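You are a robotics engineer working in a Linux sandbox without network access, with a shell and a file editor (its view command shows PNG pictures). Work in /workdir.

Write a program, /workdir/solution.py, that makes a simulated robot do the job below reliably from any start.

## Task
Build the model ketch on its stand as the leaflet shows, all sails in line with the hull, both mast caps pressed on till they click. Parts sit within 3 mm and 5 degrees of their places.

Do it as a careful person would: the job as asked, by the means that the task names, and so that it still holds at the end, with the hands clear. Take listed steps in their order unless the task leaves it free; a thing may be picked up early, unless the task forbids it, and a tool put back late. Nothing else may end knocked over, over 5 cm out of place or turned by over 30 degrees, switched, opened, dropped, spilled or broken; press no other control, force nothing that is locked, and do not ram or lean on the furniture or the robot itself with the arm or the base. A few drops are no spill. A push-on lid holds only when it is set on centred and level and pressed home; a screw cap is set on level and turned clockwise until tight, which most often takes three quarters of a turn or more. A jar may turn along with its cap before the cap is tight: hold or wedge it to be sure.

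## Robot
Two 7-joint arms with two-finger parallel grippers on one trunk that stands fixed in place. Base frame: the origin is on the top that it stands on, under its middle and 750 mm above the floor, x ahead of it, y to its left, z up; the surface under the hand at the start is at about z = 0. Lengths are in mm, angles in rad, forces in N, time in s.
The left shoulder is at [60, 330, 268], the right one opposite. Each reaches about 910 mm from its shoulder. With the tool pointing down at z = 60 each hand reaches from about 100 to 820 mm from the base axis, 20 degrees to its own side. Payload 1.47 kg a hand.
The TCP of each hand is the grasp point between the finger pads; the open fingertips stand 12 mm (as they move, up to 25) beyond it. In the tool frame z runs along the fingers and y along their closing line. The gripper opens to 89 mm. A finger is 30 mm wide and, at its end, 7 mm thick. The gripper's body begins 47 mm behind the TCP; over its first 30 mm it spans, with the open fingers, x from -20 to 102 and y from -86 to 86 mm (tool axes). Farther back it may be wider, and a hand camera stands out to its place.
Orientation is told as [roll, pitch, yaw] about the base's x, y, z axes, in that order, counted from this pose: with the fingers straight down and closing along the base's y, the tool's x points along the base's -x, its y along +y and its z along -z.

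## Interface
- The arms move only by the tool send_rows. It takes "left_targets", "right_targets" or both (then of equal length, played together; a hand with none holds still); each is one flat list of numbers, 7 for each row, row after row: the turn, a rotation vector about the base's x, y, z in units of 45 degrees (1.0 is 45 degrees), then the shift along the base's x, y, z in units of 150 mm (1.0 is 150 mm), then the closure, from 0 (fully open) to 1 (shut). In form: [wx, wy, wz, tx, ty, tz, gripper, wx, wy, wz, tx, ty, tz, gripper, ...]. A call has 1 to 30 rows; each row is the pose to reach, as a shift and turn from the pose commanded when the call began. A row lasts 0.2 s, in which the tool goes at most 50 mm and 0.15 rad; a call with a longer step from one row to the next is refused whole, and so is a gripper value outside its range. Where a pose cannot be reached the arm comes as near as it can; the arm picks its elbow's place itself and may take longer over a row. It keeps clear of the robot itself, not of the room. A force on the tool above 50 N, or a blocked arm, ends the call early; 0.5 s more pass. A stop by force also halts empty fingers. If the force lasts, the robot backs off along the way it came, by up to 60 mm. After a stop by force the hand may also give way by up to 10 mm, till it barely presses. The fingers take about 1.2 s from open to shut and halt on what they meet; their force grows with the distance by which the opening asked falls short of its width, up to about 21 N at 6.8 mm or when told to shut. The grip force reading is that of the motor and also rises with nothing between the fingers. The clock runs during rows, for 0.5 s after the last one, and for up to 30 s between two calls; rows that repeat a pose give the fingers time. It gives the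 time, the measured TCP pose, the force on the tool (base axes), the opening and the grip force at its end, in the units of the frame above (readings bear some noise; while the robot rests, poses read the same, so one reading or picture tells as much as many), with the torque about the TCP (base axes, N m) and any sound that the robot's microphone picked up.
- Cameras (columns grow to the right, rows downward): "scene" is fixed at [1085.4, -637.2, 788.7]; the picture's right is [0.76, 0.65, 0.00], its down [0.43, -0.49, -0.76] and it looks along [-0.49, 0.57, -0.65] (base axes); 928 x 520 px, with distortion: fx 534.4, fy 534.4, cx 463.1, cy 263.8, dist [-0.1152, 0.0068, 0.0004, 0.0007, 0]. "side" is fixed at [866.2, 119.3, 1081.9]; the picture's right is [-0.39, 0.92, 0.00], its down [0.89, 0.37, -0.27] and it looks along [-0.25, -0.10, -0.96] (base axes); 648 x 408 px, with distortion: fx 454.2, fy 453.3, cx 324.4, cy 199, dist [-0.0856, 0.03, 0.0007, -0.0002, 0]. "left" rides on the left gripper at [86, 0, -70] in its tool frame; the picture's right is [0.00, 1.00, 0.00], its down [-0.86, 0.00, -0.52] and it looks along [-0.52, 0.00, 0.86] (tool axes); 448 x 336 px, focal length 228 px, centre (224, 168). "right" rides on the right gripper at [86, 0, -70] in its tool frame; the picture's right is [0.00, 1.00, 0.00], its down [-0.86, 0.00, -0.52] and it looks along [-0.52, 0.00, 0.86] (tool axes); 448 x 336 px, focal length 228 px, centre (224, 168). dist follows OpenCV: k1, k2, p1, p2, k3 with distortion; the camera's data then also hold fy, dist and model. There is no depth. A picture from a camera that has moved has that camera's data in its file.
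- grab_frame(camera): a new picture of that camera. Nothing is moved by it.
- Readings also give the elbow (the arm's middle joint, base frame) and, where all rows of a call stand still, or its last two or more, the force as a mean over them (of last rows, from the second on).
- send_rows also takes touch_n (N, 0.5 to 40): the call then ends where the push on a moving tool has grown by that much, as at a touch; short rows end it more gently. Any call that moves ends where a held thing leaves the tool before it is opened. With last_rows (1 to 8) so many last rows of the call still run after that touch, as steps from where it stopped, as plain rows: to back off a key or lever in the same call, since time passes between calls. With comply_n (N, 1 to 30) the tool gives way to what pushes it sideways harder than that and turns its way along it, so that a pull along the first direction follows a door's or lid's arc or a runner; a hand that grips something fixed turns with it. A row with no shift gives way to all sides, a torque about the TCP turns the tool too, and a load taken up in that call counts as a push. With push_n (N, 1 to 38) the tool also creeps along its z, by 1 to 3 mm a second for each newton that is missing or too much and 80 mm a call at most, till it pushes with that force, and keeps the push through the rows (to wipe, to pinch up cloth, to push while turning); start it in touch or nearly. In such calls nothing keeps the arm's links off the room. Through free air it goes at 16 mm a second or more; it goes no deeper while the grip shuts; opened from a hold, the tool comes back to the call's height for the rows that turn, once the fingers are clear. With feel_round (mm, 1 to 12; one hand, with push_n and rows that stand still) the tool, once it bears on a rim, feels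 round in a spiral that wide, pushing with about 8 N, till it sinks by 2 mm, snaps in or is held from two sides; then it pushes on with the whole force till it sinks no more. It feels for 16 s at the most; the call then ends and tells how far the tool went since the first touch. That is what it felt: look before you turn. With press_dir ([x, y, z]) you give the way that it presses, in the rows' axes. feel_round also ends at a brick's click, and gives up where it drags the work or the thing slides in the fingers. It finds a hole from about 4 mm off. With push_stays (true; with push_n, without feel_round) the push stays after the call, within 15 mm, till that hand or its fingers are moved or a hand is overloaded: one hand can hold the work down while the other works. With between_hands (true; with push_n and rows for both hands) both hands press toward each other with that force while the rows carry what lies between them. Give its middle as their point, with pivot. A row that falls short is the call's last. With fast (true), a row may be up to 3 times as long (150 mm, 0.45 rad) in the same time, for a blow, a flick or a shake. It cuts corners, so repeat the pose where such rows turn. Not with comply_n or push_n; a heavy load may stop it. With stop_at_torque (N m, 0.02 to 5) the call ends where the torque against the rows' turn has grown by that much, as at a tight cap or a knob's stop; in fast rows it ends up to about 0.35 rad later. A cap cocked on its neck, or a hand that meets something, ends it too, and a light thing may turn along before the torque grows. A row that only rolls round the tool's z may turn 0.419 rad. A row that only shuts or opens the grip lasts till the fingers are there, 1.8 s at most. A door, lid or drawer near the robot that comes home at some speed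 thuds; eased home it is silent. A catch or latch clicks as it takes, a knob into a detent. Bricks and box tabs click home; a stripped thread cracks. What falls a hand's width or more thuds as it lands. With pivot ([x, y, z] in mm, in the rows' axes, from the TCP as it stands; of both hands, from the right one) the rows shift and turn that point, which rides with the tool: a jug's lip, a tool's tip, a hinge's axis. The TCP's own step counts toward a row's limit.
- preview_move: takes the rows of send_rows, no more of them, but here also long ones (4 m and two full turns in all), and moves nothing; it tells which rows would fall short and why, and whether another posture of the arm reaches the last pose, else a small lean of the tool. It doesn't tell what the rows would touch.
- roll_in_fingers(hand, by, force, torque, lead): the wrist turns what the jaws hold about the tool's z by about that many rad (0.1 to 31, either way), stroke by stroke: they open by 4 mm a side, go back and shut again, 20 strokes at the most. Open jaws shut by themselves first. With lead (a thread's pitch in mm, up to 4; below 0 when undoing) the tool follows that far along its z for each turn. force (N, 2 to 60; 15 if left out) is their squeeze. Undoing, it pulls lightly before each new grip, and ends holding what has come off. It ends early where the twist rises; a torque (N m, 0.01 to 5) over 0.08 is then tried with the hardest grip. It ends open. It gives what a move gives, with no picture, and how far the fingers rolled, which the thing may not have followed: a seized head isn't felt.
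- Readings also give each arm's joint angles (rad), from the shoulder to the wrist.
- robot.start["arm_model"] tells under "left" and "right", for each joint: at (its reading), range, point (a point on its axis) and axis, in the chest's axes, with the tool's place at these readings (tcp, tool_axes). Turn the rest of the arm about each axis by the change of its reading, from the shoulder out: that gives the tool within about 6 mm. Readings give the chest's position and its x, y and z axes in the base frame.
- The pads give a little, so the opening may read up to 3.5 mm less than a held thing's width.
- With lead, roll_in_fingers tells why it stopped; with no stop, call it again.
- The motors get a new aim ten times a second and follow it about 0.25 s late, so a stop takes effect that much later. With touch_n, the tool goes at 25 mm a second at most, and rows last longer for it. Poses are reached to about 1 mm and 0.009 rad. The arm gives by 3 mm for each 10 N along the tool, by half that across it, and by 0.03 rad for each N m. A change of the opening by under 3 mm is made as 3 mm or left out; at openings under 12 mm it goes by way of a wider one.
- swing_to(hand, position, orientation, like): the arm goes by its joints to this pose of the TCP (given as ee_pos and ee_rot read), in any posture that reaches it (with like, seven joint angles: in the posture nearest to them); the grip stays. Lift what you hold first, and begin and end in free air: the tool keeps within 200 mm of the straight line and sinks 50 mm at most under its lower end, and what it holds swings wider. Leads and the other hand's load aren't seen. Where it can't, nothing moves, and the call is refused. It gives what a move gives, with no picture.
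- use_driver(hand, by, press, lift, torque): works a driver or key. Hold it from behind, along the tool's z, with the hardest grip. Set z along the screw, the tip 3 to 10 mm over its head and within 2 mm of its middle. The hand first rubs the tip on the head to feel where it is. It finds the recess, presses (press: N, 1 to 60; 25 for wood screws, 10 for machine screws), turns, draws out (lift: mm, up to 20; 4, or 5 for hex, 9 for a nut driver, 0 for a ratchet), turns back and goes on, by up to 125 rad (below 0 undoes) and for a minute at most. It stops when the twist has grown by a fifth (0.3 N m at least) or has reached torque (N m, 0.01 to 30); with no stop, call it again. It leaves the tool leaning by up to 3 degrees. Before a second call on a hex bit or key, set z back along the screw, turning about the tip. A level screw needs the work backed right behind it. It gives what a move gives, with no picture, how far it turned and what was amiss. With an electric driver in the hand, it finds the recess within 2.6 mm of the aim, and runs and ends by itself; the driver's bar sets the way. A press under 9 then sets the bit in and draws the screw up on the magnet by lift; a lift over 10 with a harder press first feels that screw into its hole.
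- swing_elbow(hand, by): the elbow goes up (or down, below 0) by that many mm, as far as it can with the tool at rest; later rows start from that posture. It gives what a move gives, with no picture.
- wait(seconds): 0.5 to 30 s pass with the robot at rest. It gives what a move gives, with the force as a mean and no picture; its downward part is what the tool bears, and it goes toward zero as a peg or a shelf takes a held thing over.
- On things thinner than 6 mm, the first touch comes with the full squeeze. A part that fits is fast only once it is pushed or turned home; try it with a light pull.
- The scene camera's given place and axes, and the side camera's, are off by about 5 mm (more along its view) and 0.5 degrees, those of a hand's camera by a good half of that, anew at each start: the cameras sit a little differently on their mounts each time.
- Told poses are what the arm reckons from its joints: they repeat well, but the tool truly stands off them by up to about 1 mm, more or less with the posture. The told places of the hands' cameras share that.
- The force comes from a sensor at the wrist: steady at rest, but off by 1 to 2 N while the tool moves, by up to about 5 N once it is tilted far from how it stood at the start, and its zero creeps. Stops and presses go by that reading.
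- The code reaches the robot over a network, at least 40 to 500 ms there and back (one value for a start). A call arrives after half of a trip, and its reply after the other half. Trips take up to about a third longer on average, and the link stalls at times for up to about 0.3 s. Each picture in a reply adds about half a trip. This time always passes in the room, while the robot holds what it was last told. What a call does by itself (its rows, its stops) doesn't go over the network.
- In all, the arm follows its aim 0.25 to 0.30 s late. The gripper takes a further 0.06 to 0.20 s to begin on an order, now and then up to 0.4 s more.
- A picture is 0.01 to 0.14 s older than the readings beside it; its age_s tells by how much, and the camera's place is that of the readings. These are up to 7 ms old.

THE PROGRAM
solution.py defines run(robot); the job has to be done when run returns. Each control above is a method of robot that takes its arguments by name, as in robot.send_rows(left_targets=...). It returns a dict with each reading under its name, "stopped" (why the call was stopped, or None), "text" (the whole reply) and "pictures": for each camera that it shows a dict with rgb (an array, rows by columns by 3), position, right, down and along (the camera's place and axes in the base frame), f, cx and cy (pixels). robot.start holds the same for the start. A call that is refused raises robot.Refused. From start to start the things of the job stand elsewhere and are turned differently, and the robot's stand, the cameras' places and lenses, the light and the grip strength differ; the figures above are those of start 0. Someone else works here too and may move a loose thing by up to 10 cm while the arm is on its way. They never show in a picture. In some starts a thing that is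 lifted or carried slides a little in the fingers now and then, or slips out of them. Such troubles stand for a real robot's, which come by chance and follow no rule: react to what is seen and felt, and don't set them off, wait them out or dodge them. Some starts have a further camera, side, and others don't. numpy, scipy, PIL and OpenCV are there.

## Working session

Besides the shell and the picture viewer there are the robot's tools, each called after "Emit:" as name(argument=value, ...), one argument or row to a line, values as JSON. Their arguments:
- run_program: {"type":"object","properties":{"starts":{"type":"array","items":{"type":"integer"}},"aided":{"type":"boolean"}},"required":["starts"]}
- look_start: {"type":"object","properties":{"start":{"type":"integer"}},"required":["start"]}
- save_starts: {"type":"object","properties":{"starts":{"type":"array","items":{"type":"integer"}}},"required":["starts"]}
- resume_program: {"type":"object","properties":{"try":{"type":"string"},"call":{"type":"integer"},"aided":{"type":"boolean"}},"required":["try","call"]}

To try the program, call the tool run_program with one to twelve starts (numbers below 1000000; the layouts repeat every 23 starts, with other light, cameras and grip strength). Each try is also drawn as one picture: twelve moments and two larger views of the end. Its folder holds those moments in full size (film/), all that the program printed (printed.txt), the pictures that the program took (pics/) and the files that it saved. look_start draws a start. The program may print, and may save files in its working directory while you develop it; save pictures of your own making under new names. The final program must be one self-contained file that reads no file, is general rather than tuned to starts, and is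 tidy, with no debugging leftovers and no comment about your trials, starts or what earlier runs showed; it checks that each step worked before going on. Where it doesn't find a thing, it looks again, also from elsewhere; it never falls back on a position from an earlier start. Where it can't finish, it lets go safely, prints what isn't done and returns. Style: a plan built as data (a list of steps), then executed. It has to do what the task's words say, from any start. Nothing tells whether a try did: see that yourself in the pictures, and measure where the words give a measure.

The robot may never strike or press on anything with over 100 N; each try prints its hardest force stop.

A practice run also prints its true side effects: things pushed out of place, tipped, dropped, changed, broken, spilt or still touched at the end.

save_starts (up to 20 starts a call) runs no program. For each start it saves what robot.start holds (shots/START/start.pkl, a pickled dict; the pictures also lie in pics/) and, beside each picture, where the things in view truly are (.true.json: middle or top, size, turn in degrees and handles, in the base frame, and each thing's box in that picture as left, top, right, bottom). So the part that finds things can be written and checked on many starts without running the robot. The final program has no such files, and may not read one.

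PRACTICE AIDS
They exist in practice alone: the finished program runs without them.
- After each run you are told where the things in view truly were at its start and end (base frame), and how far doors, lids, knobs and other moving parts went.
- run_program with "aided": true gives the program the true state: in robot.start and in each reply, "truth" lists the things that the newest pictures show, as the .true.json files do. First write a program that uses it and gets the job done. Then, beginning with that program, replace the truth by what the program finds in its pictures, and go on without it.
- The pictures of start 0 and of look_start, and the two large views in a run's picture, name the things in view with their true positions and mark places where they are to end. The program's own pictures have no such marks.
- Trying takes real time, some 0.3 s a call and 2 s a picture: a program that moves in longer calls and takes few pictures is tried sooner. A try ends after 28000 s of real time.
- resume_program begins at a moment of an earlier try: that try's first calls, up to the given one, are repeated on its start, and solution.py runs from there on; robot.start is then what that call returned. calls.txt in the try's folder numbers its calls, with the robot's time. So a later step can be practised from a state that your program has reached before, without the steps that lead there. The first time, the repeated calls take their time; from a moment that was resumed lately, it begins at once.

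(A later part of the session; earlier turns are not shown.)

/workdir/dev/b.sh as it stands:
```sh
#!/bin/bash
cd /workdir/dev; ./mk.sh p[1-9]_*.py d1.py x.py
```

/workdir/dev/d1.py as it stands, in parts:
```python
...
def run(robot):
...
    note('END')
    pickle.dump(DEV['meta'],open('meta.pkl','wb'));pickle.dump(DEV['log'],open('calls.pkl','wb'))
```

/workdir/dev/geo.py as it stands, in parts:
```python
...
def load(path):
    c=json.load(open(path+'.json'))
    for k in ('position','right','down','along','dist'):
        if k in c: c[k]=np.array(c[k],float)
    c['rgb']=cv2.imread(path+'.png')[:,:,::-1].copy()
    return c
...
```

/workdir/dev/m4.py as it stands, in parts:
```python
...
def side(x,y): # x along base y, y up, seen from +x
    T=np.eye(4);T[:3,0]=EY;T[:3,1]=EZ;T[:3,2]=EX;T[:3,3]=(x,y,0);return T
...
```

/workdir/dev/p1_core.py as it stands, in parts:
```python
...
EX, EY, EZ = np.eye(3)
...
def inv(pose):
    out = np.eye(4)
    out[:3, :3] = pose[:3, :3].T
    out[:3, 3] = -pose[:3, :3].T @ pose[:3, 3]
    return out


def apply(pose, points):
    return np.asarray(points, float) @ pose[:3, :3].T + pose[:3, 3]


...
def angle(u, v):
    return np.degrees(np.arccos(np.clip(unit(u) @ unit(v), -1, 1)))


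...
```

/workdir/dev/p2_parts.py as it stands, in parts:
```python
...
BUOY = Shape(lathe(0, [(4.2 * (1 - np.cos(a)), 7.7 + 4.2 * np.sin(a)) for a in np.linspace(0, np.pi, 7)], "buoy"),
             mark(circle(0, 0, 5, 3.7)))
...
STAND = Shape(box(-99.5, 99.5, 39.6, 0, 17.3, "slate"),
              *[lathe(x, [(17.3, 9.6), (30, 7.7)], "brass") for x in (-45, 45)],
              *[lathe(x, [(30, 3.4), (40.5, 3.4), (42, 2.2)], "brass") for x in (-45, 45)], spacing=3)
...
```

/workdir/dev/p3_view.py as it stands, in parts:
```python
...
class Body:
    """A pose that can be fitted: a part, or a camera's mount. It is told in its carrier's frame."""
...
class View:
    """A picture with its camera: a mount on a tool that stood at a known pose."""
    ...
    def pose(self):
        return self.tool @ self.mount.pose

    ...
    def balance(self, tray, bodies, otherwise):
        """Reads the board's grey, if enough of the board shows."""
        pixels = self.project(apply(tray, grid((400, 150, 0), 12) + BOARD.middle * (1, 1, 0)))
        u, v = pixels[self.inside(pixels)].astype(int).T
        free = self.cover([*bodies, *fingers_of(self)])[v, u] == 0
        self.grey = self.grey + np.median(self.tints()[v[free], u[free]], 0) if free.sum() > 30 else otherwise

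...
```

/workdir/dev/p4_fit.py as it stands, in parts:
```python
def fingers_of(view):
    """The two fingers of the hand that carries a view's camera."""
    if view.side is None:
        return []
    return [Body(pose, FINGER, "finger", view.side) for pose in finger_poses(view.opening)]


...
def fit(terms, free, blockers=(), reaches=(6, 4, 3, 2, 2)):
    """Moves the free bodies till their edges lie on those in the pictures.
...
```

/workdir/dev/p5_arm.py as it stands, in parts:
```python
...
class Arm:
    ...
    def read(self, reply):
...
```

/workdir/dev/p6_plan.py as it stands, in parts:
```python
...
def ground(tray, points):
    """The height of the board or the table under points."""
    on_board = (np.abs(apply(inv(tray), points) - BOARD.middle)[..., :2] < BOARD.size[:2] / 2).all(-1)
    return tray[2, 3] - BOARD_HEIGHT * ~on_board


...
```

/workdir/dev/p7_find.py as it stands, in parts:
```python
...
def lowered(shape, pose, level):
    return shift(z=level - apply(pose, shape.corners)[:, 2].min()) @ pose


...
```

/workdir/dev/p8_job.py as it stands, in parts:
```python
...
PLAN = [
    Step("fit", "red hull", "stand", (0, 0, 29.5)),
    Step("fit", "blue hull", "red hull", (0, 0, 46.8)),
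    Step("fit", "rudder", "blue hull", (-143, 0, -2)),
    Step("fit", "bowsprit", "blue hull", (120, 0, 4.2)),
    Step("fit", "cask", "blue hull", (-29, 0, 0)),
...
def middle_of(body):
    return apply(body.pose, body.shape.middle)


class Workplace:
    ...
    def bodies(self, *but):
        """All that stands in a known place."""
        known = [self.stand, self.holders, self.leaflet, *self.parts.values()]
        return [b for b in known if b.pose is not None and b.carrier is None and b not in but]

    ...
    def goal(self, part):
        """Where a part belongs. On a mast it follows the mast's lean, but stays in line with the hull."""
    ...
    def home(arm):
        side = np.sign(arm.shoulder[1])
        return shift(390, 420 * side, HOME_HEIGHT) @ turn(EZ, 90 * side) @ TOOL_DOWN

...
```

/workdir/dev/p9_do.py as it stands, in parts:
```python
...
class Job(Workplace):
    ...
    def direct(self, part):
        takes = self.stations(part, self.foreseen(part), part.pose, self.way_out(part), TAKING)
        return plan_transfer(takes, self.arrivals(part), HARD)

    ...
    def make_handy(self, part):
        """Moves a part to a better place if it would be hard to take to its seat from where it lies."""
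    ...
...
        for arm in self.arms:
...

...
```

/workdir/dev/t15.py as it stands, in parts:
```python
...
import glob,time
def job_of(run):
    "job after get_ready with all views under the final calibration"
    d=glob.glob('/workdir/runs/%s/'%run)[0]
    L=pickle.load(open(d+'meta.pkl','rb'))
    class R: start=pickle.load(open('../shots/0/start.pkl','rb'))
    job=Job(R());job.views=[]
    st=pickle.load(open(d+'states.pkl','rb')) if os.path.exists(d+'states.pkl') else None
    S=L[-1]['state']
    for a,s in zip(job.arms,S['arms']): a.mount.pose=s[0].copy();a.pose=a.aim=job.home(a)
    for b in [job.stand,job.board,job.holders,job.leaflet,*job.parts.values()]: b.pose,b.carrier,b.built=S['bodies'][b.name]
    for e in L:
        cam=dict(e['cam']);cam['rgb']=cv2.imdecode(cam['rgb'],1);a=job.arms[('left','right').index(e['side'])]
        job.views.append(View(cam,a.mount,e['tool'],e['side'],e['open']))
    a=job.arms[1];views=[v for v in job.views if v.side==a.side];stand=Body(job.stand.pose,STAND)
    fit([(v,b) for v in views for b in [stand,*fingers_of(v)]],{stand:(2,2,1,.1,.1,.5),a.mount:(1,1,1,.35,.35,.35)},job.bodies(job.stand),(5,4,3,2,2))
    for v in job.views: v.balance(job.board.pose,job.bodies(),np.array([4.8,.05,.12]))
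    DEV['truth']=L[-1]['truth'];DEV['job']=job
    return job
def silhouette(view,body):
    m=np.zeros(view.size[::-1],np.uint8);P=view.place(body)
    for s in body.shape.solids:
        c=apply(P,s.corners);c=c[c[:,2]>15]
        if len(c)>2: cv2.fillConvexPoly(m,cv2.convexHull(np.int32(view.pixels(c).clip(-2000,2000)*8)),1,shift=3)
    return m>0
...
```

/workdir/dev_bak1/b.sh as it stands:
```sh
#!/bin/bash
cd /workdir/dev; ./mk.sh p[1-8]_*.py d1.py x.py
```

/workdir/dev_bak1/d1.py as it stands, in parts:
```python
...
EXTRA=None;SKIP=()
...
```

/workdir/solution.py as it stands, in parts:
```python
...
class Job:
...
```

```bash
        near, unmoved = part.pose, scores()
        poses = [turn(EY, a) @ near for a in (-16, -8, -4, 0, 4, 8, 16)]
        seek(part, [view], blockers, poses, (8, 0, 8), (2, 0.3, 2, 0.8, 3, 0.8), 2)
        gain = scores() - unmoved
        slid = gain[0] > 0.06 and gain[0] - gain[1] > 0.1 and unmoved[0] + gain[0] > 0.3
        if slid:
            arm.hold = part.pose, view
        else:
            part.pose = near
        d = part.pose @ inv(anchor)
        note(f"    held {unmoved.round(2)} gain {gain.round(2)} {'SLID' * int(slid)} opening {arm.opening} moved {(middle_of(part) - apply(anchor, part.shape.middle)).round(1)} {np.degrees(rotvec(d)).round(1)} force {arm.force}")
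        return view

    def beside(self, arm, pose):
        """A free pose to one side of a given one, from which the camera sees past what the hand holds."""
        room = self.room(arm)
        wide = 20 + arm.held.shape.size[1] * 0.7
        for rise, aside in itertools.product((10, 30, 60), (wide, -wide)):
            other = shift(z=rise) @ pose @ shift(y=aside)
            if (min(room.hand_clearance(other, arm.opening), room.clearance(other @ arm.held.pose, arm.held.shape)) > 8
                    and Posture(arm.shoulder, other).possible() and room.arm_clearance(arm.shoulder, other[None]) > 5):
                return other
        return None

    @staticmethod
    def feed(arm, tool, way, entry):
        """Feeds what the hand holds to a pose along a way. It gives way to the sides, and feels round where it is stopped.

        entry: how far before that pose the part meets its seat. Tells whether it went in.
        """
        arm.settle()
        free, aside, left = arm.force, np.zeros(3), (tool - arm.aim)[:3, 3] @ way
        probes, stops = iter(PROBES @ align(EZ, way)[:3, :2].T), []
        against = touched = 0
        for _ in range(80):
            step = 2.0 if left > entry - 5 or left < 5 or touched or against > 0.8 else min(16, left - 3)
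            touched = arm.follow([shift(*aside - way * (left - step)) @ tool], **({"touch_n": 3} if step > 3 else {}))
            against = (free - arm.force) @ way
            across = arm.force - free + against * way
            sideways = np.linalg.norm(across)
            left = (tool - arm.pose)[:3, 3] @ way
            if sideways > 0.5 or against > 0.5 or left < 0:
                note(f"      left {left:.1f} against {against:.1f} across {across.round(1)} aside {aside.round(1)} {arm.reply['stopped'] and 'stop'}")
            if left < -2.5:
                return True
            if against <= arm.held.kind.firm:
                aside += unit(across) * np.clip(0.5 * sideways - 0.15, 0, 0.7)
                continue
            stops.append(left)
            inside = left < max(entry, *stops) - 2.5
            if left < 1.5 or not entry or inside and (sideways < 0.8 or len(stops) > 5):
                return True
            if len(stops) > 12 or np.linalg.norm(aside) > 5:
                return inside
            steered = sideways > 0.3 + 0.12 * against
            aside = aside + (0.4 if inside else 0.9) * unit(across) if steered else next(probes)
            left += 1
            arm.follow([shift(*-way * (1 + 0.3 * against)) @ arm.aim, shift(*aside - way * left) @ tool])
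        return False

    @staticmethod
    def release(arm, way, support):
        arm.follow([shift(*-way * 0.3) @ arm.aim])
        arm.let_loose().support = support
        arm.grip(max(14, arm.opening + 9))
        arm.back_off()

    def lay(self, arm, pose, travel, support):
        """Sets the held part down at a pose, from which the given shift would take it out again."""
        way, entry = -unit(travel), round(max(0, np.linalg.norm(travel) - 20))
        self.move(arm, shift(*travel) @ pose @ inv(arm.held.pose))
        self.check_hold(arm)
        tool = pose @ inv(arm.held.pose)
        arm.follow([shift(*travel) @ tool, shift(*-way * (entry + 6)) @ tool])
        self.feed(arm, tool, way, entry)
        self.release(arm, way, support)

    def put(self, arm, like):
        """Brings the held part to its seat, lines it up by eye and feeds it in."""
        part, kind = arm.held, arm.held.kind

        def tool(back):
            goal = self.goal(part) @ like
            return shift(*drawing(kind, goal, back)) @ goal @ inv(part.pose)

        for _ in range(2):
            views = []
            for rise in (10, 10, 1):
                pose = shift(z=rise) @ tool(kind.entry + 3)
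                other = pose if views else self.beside(arm, pose)
                self.move(arm, shift(z=30) @ pose if other is None else other)
                views.append(self.check_hold(arm))
                self.fit_seat(part, views)
            if self.room(arm).hand_clearance(tool(kind.snap), arm.opening + 6) < -1.5:
                raise Setback(f"the {part.name} has slid too far in the fingers")
            way = -drawing(kind, self.goal(part), 1)
            arm.follow([tool(kind.entry + 2)])
            if self.feed(arm, tool(kind.snap), way, kind.entry - kind.snap):
                note(f"    fed rel {(inv(self.goal(part)) @ arm.pose @ part.pose)[:3, 3].round(1)}")
                return self.release(arm, way, "seat")
            note("    NOT FED")
            arm.follow([shift(*way * ((tool(kind.entry + 3) - arm.aim)[:3, 3] @ way)) @ arm.aim], step=8)
        raise Setback(f"the {part.name} does not go in")

    def seated(self, part, proud=0.0):
        """Whether a part is in its place, or short of it by no more than `proud`. A sail's trim is left out."""
        kind, goal = part.kind, self.goal(part)
        off = apply(inv(goal), part.pose[:3, 3])
        off += np.multiply(kind.way, np.clip(-off @ kind.way, 0, proud))
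        degrees = angle(part.pose[:3, 2], goal[:3, 2]) if kind.swivels else mismatch(kind, part.pose, goal)
        note(f"    error {part.name} {off.round(1)} {degrees:.1f} {np.degrees(rotvec(inv(goal) @ part.pose)).round(1)}")
        return np.linalg.norm(off) < 2.4 and degrees < kind.play

    def clear(self):
        """Gets the hands clear after a setback. What they hold goes back to where it came from."""
        for arm in self.arms:
            if arm.held:
                self.lay(arm, *arm.source)
            elif arm in self.away(None):
                arm.back_off()

    # ---- the plan's actions

    def fit(self, part):
        """Takes a part from where it is to its seat, and makes sure that it sits there."""
        for other in self.parts.values():
            if not other.built and not other.handy and other.pose is not None and other.support in ("ground", "holder"):
                self.make_handy(other)
        self.locate(part)
        if part.support != "seat" or not self.seated(part, part.kind.snap):
            transfer = self.direct(part)
            if transfer is None:
                part.handy = False
                raise Setback(f"no grasp serves for the {part.name}")
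            self.take(part, transfer)
            self.put(transfer.arm, transfer.last)
            if self.examine(part, [self.look(transfer.arm)]) < SEEN - 0.1 or not self.seated(part, part.kind.snap):
                raise Setback(f"the {part.name} does not sit right")
        part.built, part.pivot = True, part.kind.pivot

    def check(self, part):
        """Makes sure that a part still sits in its place, and fits it again if not."""
        if not part.built or self.examine(part) < SEEN - 0.1 or not self.seated(part):
            part.built = False
            self.fit(part)

    def reach_in(self, poses, costs, opening, bodies):
        """Brings a hand to hover before the cheapest of the poses that it can come to along its fingers."""
        found = []
        for arm in self.arms:
            room = self.room(arm, bodies)
            totals = costs + np.maximum(*(Posture(arm.shoulder, poses @ shift(z=-back)).strain for back in (0, 30)))
            for k in np.argsort(totals)[:np.isfinite(totals).sum()]:
                path = stack(lambda back: poses[k] @ shift(z=-back), (-3, 10, 30))
                if min(room.hand_clearance(pose, opening) for pose in path) > 3 and room.arm_clearance(arm.shoulder, path) > 5:
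                    found.append((totals[k] + len(self.away(arm)), arm, poses[k]))
                    break
        if not found:
            raise Setback("no room for the hand")
        _, arm, pose = min(found, key=first)
        note(f"    reach in {arm.side} {_:.1f} tilt {angle(pose[:3, 2], -EZ):.0f}")
        self.move(arm, pose @ shift(z=-30), opening)
        return arm, pose

    def press(self, cap):
        """Presses a cap home with the shut fingertips. The push is aimed between the stand's posts, so that the boat does not tip."""
        if not cap.built:
            self.fit(cap)
        dome = apply(cap.pose, DOME)
        foot = apply(self.stand.pose, (np.clip(apply(inv(self.stand.pose), dome)[0], -48, 48), 0, 30))
        way = unit(foot - dome)
        turns = np.array([turn(EZ, yaw) @ turn(EY, pitch) @ TOOL_DOWN for yaw in range(0, 360, 15) for pitch in range(-30, 31, 5)])
        poses = shift(*dome) @ turns @ shift(z=-DOME_RADIUS - finger_tip(0))
        arm, pose = self.reach_in(poses, (np.degrees(np.arccos((turns[:, :3, 2] @ way).clip(-1, 1))) / 10) ** 2, 0,
                                  self.bodies(cap, cap.parent))
        arm.follow([pose @ shift(z=-5)])
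        arm.settle()
        free, clicked = arm.force, False
        arm.follow([pose @ shift(z=3)], step=1, touch_n=1.5)
        for _ in range(30):
            push = free - arm.force
            note(f"      press {(arm.pose - pose)[:3, 3].round(1)} push {push.round(1)} {arm.reply.get('heard')}")
            clicked = "click" in str(arm.reply.get("heard"))
            if clicked or push @ way > 34 or gap(arm.pose, pose)[0] > 14:
                break
            arm.follow([shift(*way * 0.8 - np.clip(0.1 * (push - way * (push @ way)), -0.7, 0.7)) @ arm.aim])
        self.look(arm)
        for _ in range(6):
            if np.linalg.norm(arm.force - free) > 1:
                arm.follow([shift(*(arm.force - free) * 0.15) @ arm.aim])
                note(f"      ease {(arm.pose - pose)[:3, 3].round(1)} push {(free - arm.force).round(1)}")
        arm.back_off()
        cap.built = self.examine(cap) > SEEN - 0.1 and self.seated(cap, cap.kind.snap)
        if not (clicked and cap.built):
            raise Setback(f"the {cap.name} did not click home")

    def trim(self, sail):
        """Turns a sail into line with the hull, by shutting the fingers loosely round it from above."""
        for _ in range(4):
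            self.examine(sail)
            self.seated(sail)
            line = self.goal(sail)
            if abs(heading(inv(line) @ sail.pose)) < 1.2:
                return
            others = [part for part in self.parts.values() if part.kind.swivels and part.parent is sail.parent]
            point = apply(line, sail.kind.sheet)
            swing = max(abs(np.sin(np.radians(heading(inv(line) @ other.pose)))) for other in others)
            opening = min(FULL_OPENING, 18 + 2 * swing * (20 - sail.kind.sheet[0]))
            leans = list(itertools.product((0, 180), range(-45, 46, 15)))
            poses = np.array([line @ shift(*sail.kind.sheet) @ turn(EZ, flip) @ turn(EY, lean) @ TOOL_DOWN @ shift(z=10 - finger_tip(6))
                              for flip, lean in leans])
            arm, pose = self.reach_in(poses, (np.array(leans)[:, 1] / 20) ** 2, opening, self.bodies())
            if not arm.follow([pose], touch_n=3):
                arm.grip(6)
                note(f"    trimmed {arm.opening} {arm.force}")
                self.look(arm)
                for other in others:
                    other.pose = self.goal(other)
                arm.grip(20)
            arm.back_off()
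        raise Setback(f"the {sail.name} does not stay in line")

    def carry_out(self, action, *parts):
        """Does one step, with more tries after setbacks. Gives the last setback if it could not be done."""
        trouble = None
        for _ in range(TRIES):
            try:
                if trouble:
                    self.clear()
                return getattr(self, action)(*parts)
            except Setback as setback:
                trouble = setback
                note(f"SETBACK {setback}")
        return trouble

    def withdraw(self):
        """Sets down what is still held and takes the hands away."""
        with suppress(Setback):
            self.clear()
        for arm in self.arms:
            with suppress(Setback):
                if arm.held:
                    arm.follow([shift(z=-arm.pose[2, 3]) @ arm.aim], step=5, touch_n=3)
                    self.release(arm, -EZ, None)
                self.travel(arm, self.home(arm))


def run(robot):
    job = Job(robot)
    left, trouble = list(PLAN), job.carry_out("get_ready")
    while left and not trouble:
        note(f"== {left[0].action} {left[0].part}")
        trouble = job.carry_out(left[0].action, job.parts[left[0].part])
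        if not trouble:
            left.pop(0)
    job.withdraw()
    if trouble:
        print(f"Stopped: {trouble}. Not done: " + ", ".join(f"{step.action} {step.part}" for step in left))
    else:
        print("The ketch is built.")
E
python - <<'E'
s=open('p1_core.py').read()
s=s.replace("import operator\n","import operator\nfrom contextlib import suppress\n")
open('p1_core.py','w').write(s)

s=open('p2_parts.py').read()
s=s.replace('''    swivels: bool = False  # whether it turns freely about its z, in the fingers and in its seat
''','''    snap: float = 0.0  # the last of its travel, for which it has to be pressed
    play: float = 4.5  # the degrees by which it may seem turned in its seat
    pivot: tuple = None  # the point about which it can lean or turn in its seat
    sheet: tuple = None  # where it is held to trim it, if it turns freely about its z
    rests: tuple = ()  # the sides that it may lie on, if not all that it can be told apart

    @property
    def swivels(self):
        return self.sheet is not None
''')
a=s.index('    "lifebuoy": Kind(');b=s.index('TINTS = {')
s=s[:a]+'''    "lifebuoy": Kind(BUOY, [Pinch((0, 0, 4.2), 23.8)], ROUND, entry=9, play=12, rests=(-EZ,)),
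    "short mast": Kind(*mast(120), ROUND, entry=24, holder=shift(-380, -25, 0), draw=24, pivot=(0, 0, 12)),
    "long mast": Kind(*mast(196), ROUND, entry=24, holder=shift(410, -25, 0), draw=24, pivot=(0, 0, 12)),
    "small sail": Kind(*sail(80, [(-6, 12.7), (-83.1, 14), (-56.5, 104.6), (-6, 77.4)], "tan"), entry=96,
                       holder=shift(-245, 5, 0), draw=80, pivot=(0, 0, 40), sheet=(-52, 0, 92)),
    "large sail": Kind(*sail(94, [(-6, 13.5), (-127, 16), (-89.8, 130.3), (-6, 90.8)], "tan"), entry=172,
                       holder=shift(-220, 90, 0), draw=94, pivot=(0, 0, 40), sheet=(-78, 0, 118)),
    "topsail": Kind(*sail(63, [(-6, 3.3), (-84.1, 41), (-6, 62)], "canvas"), entry=78,
                    holder=shift(410, 90, 0), draw=63, pivot=(0, 0, 40), sheet=(-70, 0, 34)),
    "foresail": Kind(FORESAIL, [Pinch((x, 0, z), 3) for x, z in ((15, 80), (35, 60), (-5, 100))], entry=16,
                     holder=shift(270, 10, 0), draw=16),
    "mizzen cap": Kind(CAP, [Pinch((0, 0, 7), 15.1), Pinch((0, 0, 9.5), 19, EZ, 4)], ROUND, entry=12, snap=2.5, play=12),
}
KINDS["main cap"] = KINDS["mizzen cap"]

'''+s[b:]
s=s.replace('"cap": (-0.42','"main cap": (-0.42').replace("holder=shift(277, -100, 14))","holder=shift(277, -100, 14), rests=(-EZ,))")
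s=s.replace("BOARD_HEIGHT = 11.0\n","LARGE = 40.0  # the radius from which a part counts as large\nBOARD_HEIGHT = 11.0\n")
open('p2_parts.py','w').write(s)

s=open('p3_view.py').read()
s=s.replace('''    def rays(self, pixels):''','''    def remoteness(self, points):
        """How far off points on the table are, counted the more the flatter they are seen."""
        rays = self.pose[:3, 3] - points
        return np.linalg.norm(rays, axis=-1) / unit(rays)[..., 2]

    def shows(self, points, limit=np.inf, blockers=()):
        """Which points on the table are in plain sight, and not too remote."""
        hidden = obscured(np.zeros(3), apply(inv(self.pose), points), [*blockers, *fingers_of(self)], self.place)
        return self.inside(self.project(points), 12) & ~hidden & (self.remoteness(points) < limit)

    def rays(self, pixels):''')
a=s.index('    def rays(self');b=s.index('    def sample(')
s=s[:a]+s[b:]
open('p3_view.py','w').write(s)

s=open('p4_fit.py').read()
s=s.replace('''STILL = np.zeros((1, 3))''','''STILL = np.zeros((1, 3))
RESTING = (3, 3, 0.7, 1, 1, 3)  # how far a part that stands somewhere may be off, in mm and degrees
HELD = (0.8, 0.3, 0.6, 0.8, 1.0, 0.8)''')
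open('p4_fit.py','w').write(s)

s=open('p5_arm.py').read()
s=s.replace("FULL_OPENING = 88.8\n","FULL_OPENING = 88.8\nBACK_OFF = 60.0\n")
s=s.replace('''        self.held = None
''','''        self.first_view = self.view(robot.start["pictures"][side])
        self.held = None
        self.source = None  # the pose that the held part came from, the shift that took it out, and its support there
''')
s=s.replace('''        self.read(self.robot.send_rows(**{f"{self.side}_targets": np.ravel(rows).tolist()}, **options))
''','''        try:
            self.read(self.robot.send_rows(**{f"{self.side}_targets": np.ravel(rows).tolist()}, **options))
        except self.robot.Refused as refusal:
            raise Setback(f"a move was refused: {refusal}") from refusal
''')
s=s.replace('''                self.read(self.robot.swing_elbow(hand=self.side, by=sag + 20))''','''                with suppress(self.robot.Refused):
                    self.read(self.robot.swing_elbow(hand=self.side, by=sag + 20))''')
s=s.replace('''    def settle(self):''','''    def back_off(self):
        """Draws the hand back along its fingers, as far as the arm can."""
        poses = stack(lambda back: self.aim @ shift(z=-back), np.linspace(15, BACK_OFF, 4))
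        self.follow(list(itertools.takewhile(lambda pose: Posture(self.shoulder, pose).possible(8), poses)))

    def settle(self):''')
open('p5_arm.py','w').write(s)

s=open('p6_plan.py').read()
s=s.replace("BACK_OFF = 60.0\n","")
s=s.replace("def __init__(self, arm, room, kind, pose, travel, spares):","def __init__(self, arm, room, kind, pose, travel, spares, shunned=()):")
s=s.replace('''            self.costs[good, k] = strain + (tilt[good] / 35) ** 2
''','''            self.costs[good, k] = strain + (tilt[good] / 35) ** 2
            for other in shunned:
                self.costs[:, k] += 4 * ((tools[:, :3, :3] * other[:3, :3]).sum((1, 2)) > 2.85)
''')
s=s.replace('''@cache
def grasps_of(kind):''','''def mismatch(kind, a, b):
    """The degrees by which two poses of a part differ, apart from turns that leave it the same."""
    return angle(a[:3, 2], b[:3, 2]) if kind.symmetry == ROUND else min(gap(a, b @ like)[1] for like in likes_of(kind))


@cache
def grasps_of(kind):''')
open('p6_plan.py','w').write(s)

s=open('p7_find.py').read()
s=s.replace('''def rests_of(kind):
    """The directions in a part's frame that may point down when it lies on a flat top."""
''','''def rests_of(kind, tumbled):
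    """The directions in a part's frame that may point down when it lies on a flat top. Untumbled, only round ones lie on their sides."""
    if kind.rests:
        return kind.rests
''')
s=s.replace('''            found.append(np.array(down))
    return found
''','''            found.append(np.array(down))
    return [rest for rest in found if tumbled or rest[2] < -0.99 or kind.symmetry == ROUND and rest[2] < 0.9]
''')
s=s.replace("for rest in rests_of(kind) for like","for rest in rests_of(kind, True) for like")
s=s[:s.index("def facing(")]+'''def likeness(part, views, blockers):
    """How much the views speak for a part's being where it is believed to be."""
    return agreement([(view, part) for view in views], blockers)[0] - strangeness(part.kind, tint_of(part, views, blockers))


def postures(kind, middle, rests, step):
    """The ways in which a part may lie with its middle at a point."""
    return [shift(*middle) @ turn(EZ, a) @ align(rest, -EZ) @ shift(*-kind.shape.middle) for rest in rests
            for a in np.arange(0, 360 / kind.symmetry if abs(rest[2]) > 0.99 else 360, step)]


def candidates(kind, tumbled, views, known, tray, centre, reach):
    """The places round a centre where a part of a kind may lie, with their likenesses, the best first."""
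    part, rests, large, found = Part(None, kind.shape, kind=kind), rests_of(kind, tumbled), kind.shape.radius > LARGE, []
    for _, guess in Chart(views, known, centre, reach, 3.5 if large else 2).guesses(kind, rests, 4 if large else 6):
        middle = apply(guess, kind.shape.middle)
        showing = sorted((view for view in views if view.shows(middle[None])[0]), key=lambda view: view.remoteness(middle))[:4]
        if showing:
            poses = spun(part, guess, (-2, 0, 2, 178, 180, 182)) if large else postures(kind, middle, rests, 20)
            recognise(part, showing, known, tray, poses, 14 if large else 9)
            found.append((likeness(part, showing, known), part.pose))
    return sorted(found, key=first, reverse=True)


def lead_of_best(part, believed, views, blockers, tray):
    """Fits a loose part near a pose. Tells by how much that fit is better than one the other way round."""
    kind = part.kind
    if kind.shape.radius > LARGE:
        poses = spun(part, levelled(kind, believed), range(-6, 7, 2))
    else:
        poses = postures(kind, apply(believed, kind.shape.middle), rests_of(kind, part.tumbled), 12)
    best = recognise(part, views, blockers, tray, poses, 7), part.pose
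    axes = (EZ, *part.pose[:3, :2].T) if part.tumbled and not kind.rests else (EZ,)
    turned = [levelled(kind, about(apply(best[1], kind.shape.middle), turn(axis, 180)) @ best[1]) for axis in axes]
    turned = [pose for pose in turned if mismatch(kind, pose, best[1]) > 90]
    rival = (recognise(part, views, blockers, tray, turned, 5), part.pose) if turned else (0, None)
    part.pose = max(best, rival, key=first)[1]
    note(f"    lead {best[0]:.2f} {rival[0]:.2f}")
    return abs(best[0] - rival[0])


def free_places(part, tray, bodies, shoulders):
    """Poses in which a part could be set down on the board, roomy and easy to reach; upright ones first."""
    kind, shape = part.kind, part.shape
    things = cKDTree(Room(tray, bodies).points[:, :2])
    spots = apply(tray, grid((390, 140, 0), 26) + BOARD.middle * (1, 1, 0))
    distances = np.linalg.norm((spots[:, None] - shoulders)[..., :2], axis=2)
    reach = (np.abs(distances.min(1) - 430) / 80) ** 2 + np.linalg.norm(spots - middle_of(part), axis=1) / 250
    ranked = []
    for pose in postures(kind, np.zeros(3), rests_of(kind, part.tumbled), 30):
        pose = lowered(shape, turn(EZ, heading(tray)) @ pose, 0)
        outline = apply(pose, shape.skin[0][::len(shape.skin[0]) // 60 + 1])
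        gaps = things.query((spots[:, None] + outline)[..., :2])[0].min(1)
        costs = np.where(gaps > 12, reach + ((50 - gaps).clip(0) / 15) ** 2, np.inf)
        for _ in range(5):
            k = costs.argmin()
            ranked.append((costs[k] + angle(pose[:3, 2], EZ) / 8, shift(*spots[k]) @ pose))
            costs[np.linalg.norm(spots - spots[k], axis=1) < 120] = np.inf
    return [pose for cost, pose in sorted(ranked, key=first)[:45] if cost < np.inf]
'''
open('p7_find.py','w').write(s)
E
cat > d1.py <<'E'


# ======== development harness
import pickle, time, os, traceback
DEV=dict(truth={},meta=[],t0=time.time(),job=None,calls=0,log=[],now=0)
TN={"red hull":"red lower hull","blue hull":"blue upper hull","cask":"water cask","hatch":"fore hatch","cabin":"deck cabin","main cap":"mast cap","mizzen cap":"mast cap"}
def note(text,part=None):
    extra=''
    if part is not None and part.pose is not None and part.carrier is None:
        extra=' at %s hd %.1f tilt %.1f'%(middle_of(part).round(1),heading(part.pose),angle(part.pose[:3,2],EZ))
        t=DEV['truth'].get(TN.get(part.name,part.name))
        if t: extra+=' TRUE %s %s %s'%(t['centre'],t['yaw'],t['tilt'])
    line='[%d t%d c%d v%d] '%(time.time()-DEV['t0'],DEV['now'],DEV['calls'],len(DEV['meta']))+text+extra
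    open('log.txt','a').write(line+'\n')
    if text.startswith('SETBACK') and LOUD: print(line[:110])
class Spy:
    def __init__(s,robot): s.r=robot;s.start=robot.start;s.Refused=robot.Refused;s.see(robot.start)
    def see(s,r):
        DEV['now']=r.get('time',DEV['now'])
        for t in r.get('truth',[]) or []:
            if 'centre' in t: DEV['truth'][t['name']]=t
    def __getattr__(s,n):
        f=getattr(s.r,n)
        def call(**k):
            r=f(**k);DEV['calls']+=1;s.see(r)
            DEV['log'].append((n,{a:b for a,b in k.items() if 'targets' not in a},{a:b for a,b in r.items() if a not in ('pictures','truth','text')}))
            if r.get('heard'): note('   HEARD %s'%r['heard'])
            if r.get('stopped') and 'touch_n' not in k: note('   STOPPED %s'%r['stopped'][:90])
            return r
        return call
def state(job):
    return dict(arms=[(a.mount.pose.copy(),DEV['told'][a.side],a.shoulder,a.closure,a.offset) for a in job.arms],
        bodies={b.name:(None if b.pose is None else b.pose.copy(),b.carrier,getattr(b,'built',False),getattr(b,'support',None),getattr(b,'handy',None),getattr(b,'tumbled',None)) for b in [job.stand,job.board,job.holders,job.leaflet,*job.parts.values()]})
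def look(self):
    self.settle()
    picture=self.robot.grab_frame(camera=self.side)["pictures"][self.side]
    DEV['meta'].append(dict(side=self.side,tool=self.pose,open=self.opening,cam={k:(cv2.imencode('.png',v)[1] if k=='rgb' else v) for k,v in picture.items()},state=state(DEV['job']),truth=dict(DEV['truth'])))
    return self.view(picture)
Arm.look=look
_init=Workplace.__init__
def init(self,robot):
    _init(self,robot);DEV['job']=self;DEV['told']={a.side:a.mount.pose.copy() for a in self.arms}
Workplace.__init__=init
LOUD=True;STOP=None;EXTRA=None
_carry=Job.carry_out
def carry(self,action,*parts):
    if STOP and (action,*[p.name for p in parts])==STOP:
        if EXTRA: EXTRA(self)
        return Setback('dev stop')
    return _carry(self,action,*parts)
Job.carry_out=carry
_run=run
def run(robot):
    try: _run(Spy(robot))
    except Exception: print(traceback.format_exc()[-500:]);note(traceback.format_exc())
    note('END')
    pickle.dump(DEV['meta'],open('meta.pkl','wb'));pickle.dump(DEV['log'],open('calls.pkl','wb'))
E
sed -i 's/p\[1-8\]_/p[1-9]_/' b.sh; sed -i "s/'p8_job.py')/'p8_job.py','p9_do.py')/" devlib.py; sed -i "s/\*\*{s.part:KINDS\[s.kind\].shape for s in PLAN}/**{n:k.shape for n,k in KINDS.items()}/" show.py; cat mk.sh; echo > x.py
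```

```text
#!/bin/bash
cd /workdir/dev; cat "$@" > ../solution.py; python3 -m py_compile ../solution.py
```

```bash
cd /workdir/dev; python - <<'E'
s=open('t15.py').read()
a=s.index('def job_of');b=s.index('def silhouette')
s=s[:a]+'''def job_of(run,k=-1,refit=True):
    "job in the state of view k, with all views"
    d=glob.glob('/workdir/runs/%s/'%run)[0]
    L=pickle.load(open(d+'meta.pkl','rb'))
    class R: start=pickle.load(open('../shots/0/start.pkl','rb'))
    job=Job(R());job.views=[];job.L=L
    S=L[k]['state']
    for a,s in zip(job.arms,S['arms']): a.mount.pose=s[0].copy();a.pose=a.aim=job.home(a)
    for b in [job.stand,job.board,job.holders,job.leaflet,*job.parts.values()]:
        x=S['bodies'][b.name];b.pose,b.carrier,b.built=x[:3]
        if len(x)>3: b.support,b.handy,b.tumbled=x[3:]
        elif isinstance(b,Part) and b.kind.holder is not None: b.support='holder'
        if b.built: b.pivot=b.kind.pivot
    for e in L:
        cam=dict(e['cam']);cam['rgb']=cv2.imdecode(cam['rgb'],1);a=job.arms[('left','right').index(e['side'])]
        job.views.append(View(cam,a.mount,e['tool'],e['side'],e['open']))
    if run.startswith('025'):
        a=job.arms[1];views=[v for v in job.views if v.side==a.side];stand=Body(job.stand.pose,STAND)
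        fit([(v,b) for v in views for b in [stand,*fingers_of(v)]],{stand:(2,2,1,.1,.1,.5),a.mount:(1,1,1,.35,.35,.35)},job.bodies(job.stand),(5,4,3,2,2))
    g=np.array([4.8,.05,.12])
    for v in job.views: v.balance(job.board.pose,job.bodies(),g);g=v.grey
    DEV['truth']=L[k]['truth'];DEV['job']=job
    return job
def note(text,part=None): print(text,'' if part is None else middle_of(part).round(1),flush=True)
'''+s[b:]
open('t15.py','w').write(s)
E
cat > t22.py <<'E'
"offline: make_handy with stubs"
from t15 import *
import devlib
P=pickle.load(open('poses.pkl','rb'))
row=[]
devlib.note=lambda t,p=None: row.append(t.strip()) if 'stopovers' in t else None
Job.locate=lambda s,p:None
def take(s,p,t): p.pose=p.pose@t.first;t.arm.held=p;row.append('%s:%s%.0f'%(p.name[:4],t.arm.side[0],t.cost))
def lay(s,arm,pose,tr,sup): p=arm.held;arm.held=None;p.pose=pose;p.support=sup;row.append('-> %s tilt %.0f'%(apply(inv(s.board.pose),middle_of(p)).round()[:2],angle(pose[:3,2],EZ)))
Job.take=take;Job.lay=lay
for s in map(int,sys.argv[1:]):
    job=job_of('025_start%d'%s);t0=time.time();row.clear()
    for (k,n),p in P.items():
        if k==s: job.parts[n].pose=p if n!='lifebuoy' else lowered(BUOY,p,ground(job.board.pose,p[:3,3]))
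    for p in job.parts.values():
        if p.pose is None: continue
        for o in job.parts.values():
            if not o.built and not o.handy and o.pose is not None: job.make_handy(o)
        tr=job.direct(p)
        if not tr or tr.cost>9: row.append('[%s %s]'%(p.name,tr and '%.0f'%tr.cost))
        p.pose=job.goal(p);p.built=True
    print(s,*row,'%.0fs'%(time.time()-t0),flush=True)
E
export OMP_NUM_THREADS=1; (timeout 550 python t22.py 0 1 2 3 6 5 & timeout 550 python t22.py 8 10 11 12 15 19; wait)
```

```text
0 stopovers [52, 52, 53, 10] enough 23 ding:l7 -> [223. -76.] tilt 0 stopovers [49, 21, 10] enough 17 cabi:r8 -> [-271.  -50.] tilt 0 [main cap 16] 79s
8 [main cap 12] 100s
1 stopovers [25] enough 28 ding:r18 -> [197.  54.] tilt 0 [cabin 10] [main cap 15] 41s
10 stopovers [49, 51, 50, 8] enough 20 ding:r4 -> [-141.   80.] tilt 0 [blue hull 21] [lifebuoy 14] [main cap 13] 47s
11 stopovers [19, 17, 67, 21, 18] enough 18 main:r4 -> [-141.   80.] tilt 90 [dinghy 22] [lifebuoy 22] [main cap 13] 57s
12 stopovers [20] enough 23 ding:r16 -> [-193.  -76.] tilt 0 [cabin 10] [main cap 13] 40s
2 stopovers [50, 26, 49, 49, 35, 7] enough 21 ding:r4 -> [ -89. -102.] tilt 0 stopovers [9] enough 18 cabi:r5 -> [-271.  -76.] tilt 0 [main cap 12] 126s
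3 [main cap 15] 26s
15 stopovers [13] enough 18 blue:l8 -> [15. 80.] tilt 0 stopovers [65, 54, 49, 8] enough 20 ding:r4 -> [-167.  -76.] tilt 0 stopovers [24] enough 26 main:r11 -> [275.  80.] tilt 90 [hatch 12] [main cap 12] 56s
19 30s
6 stopovers [71, 68, 20, 66, 66, 66, 66, 66, 66, 67, 71, 71] enough 20 cask:r3 -> [-219.  -76.] tilt 90 stopovers [15] enough 26 life:r8 -> [-141.  -76.] tilt 0 [cask 16] [main cap 12] 109s
```

```bash
cd /workdir/dev
./b.sh
```

```text
(no output)
```

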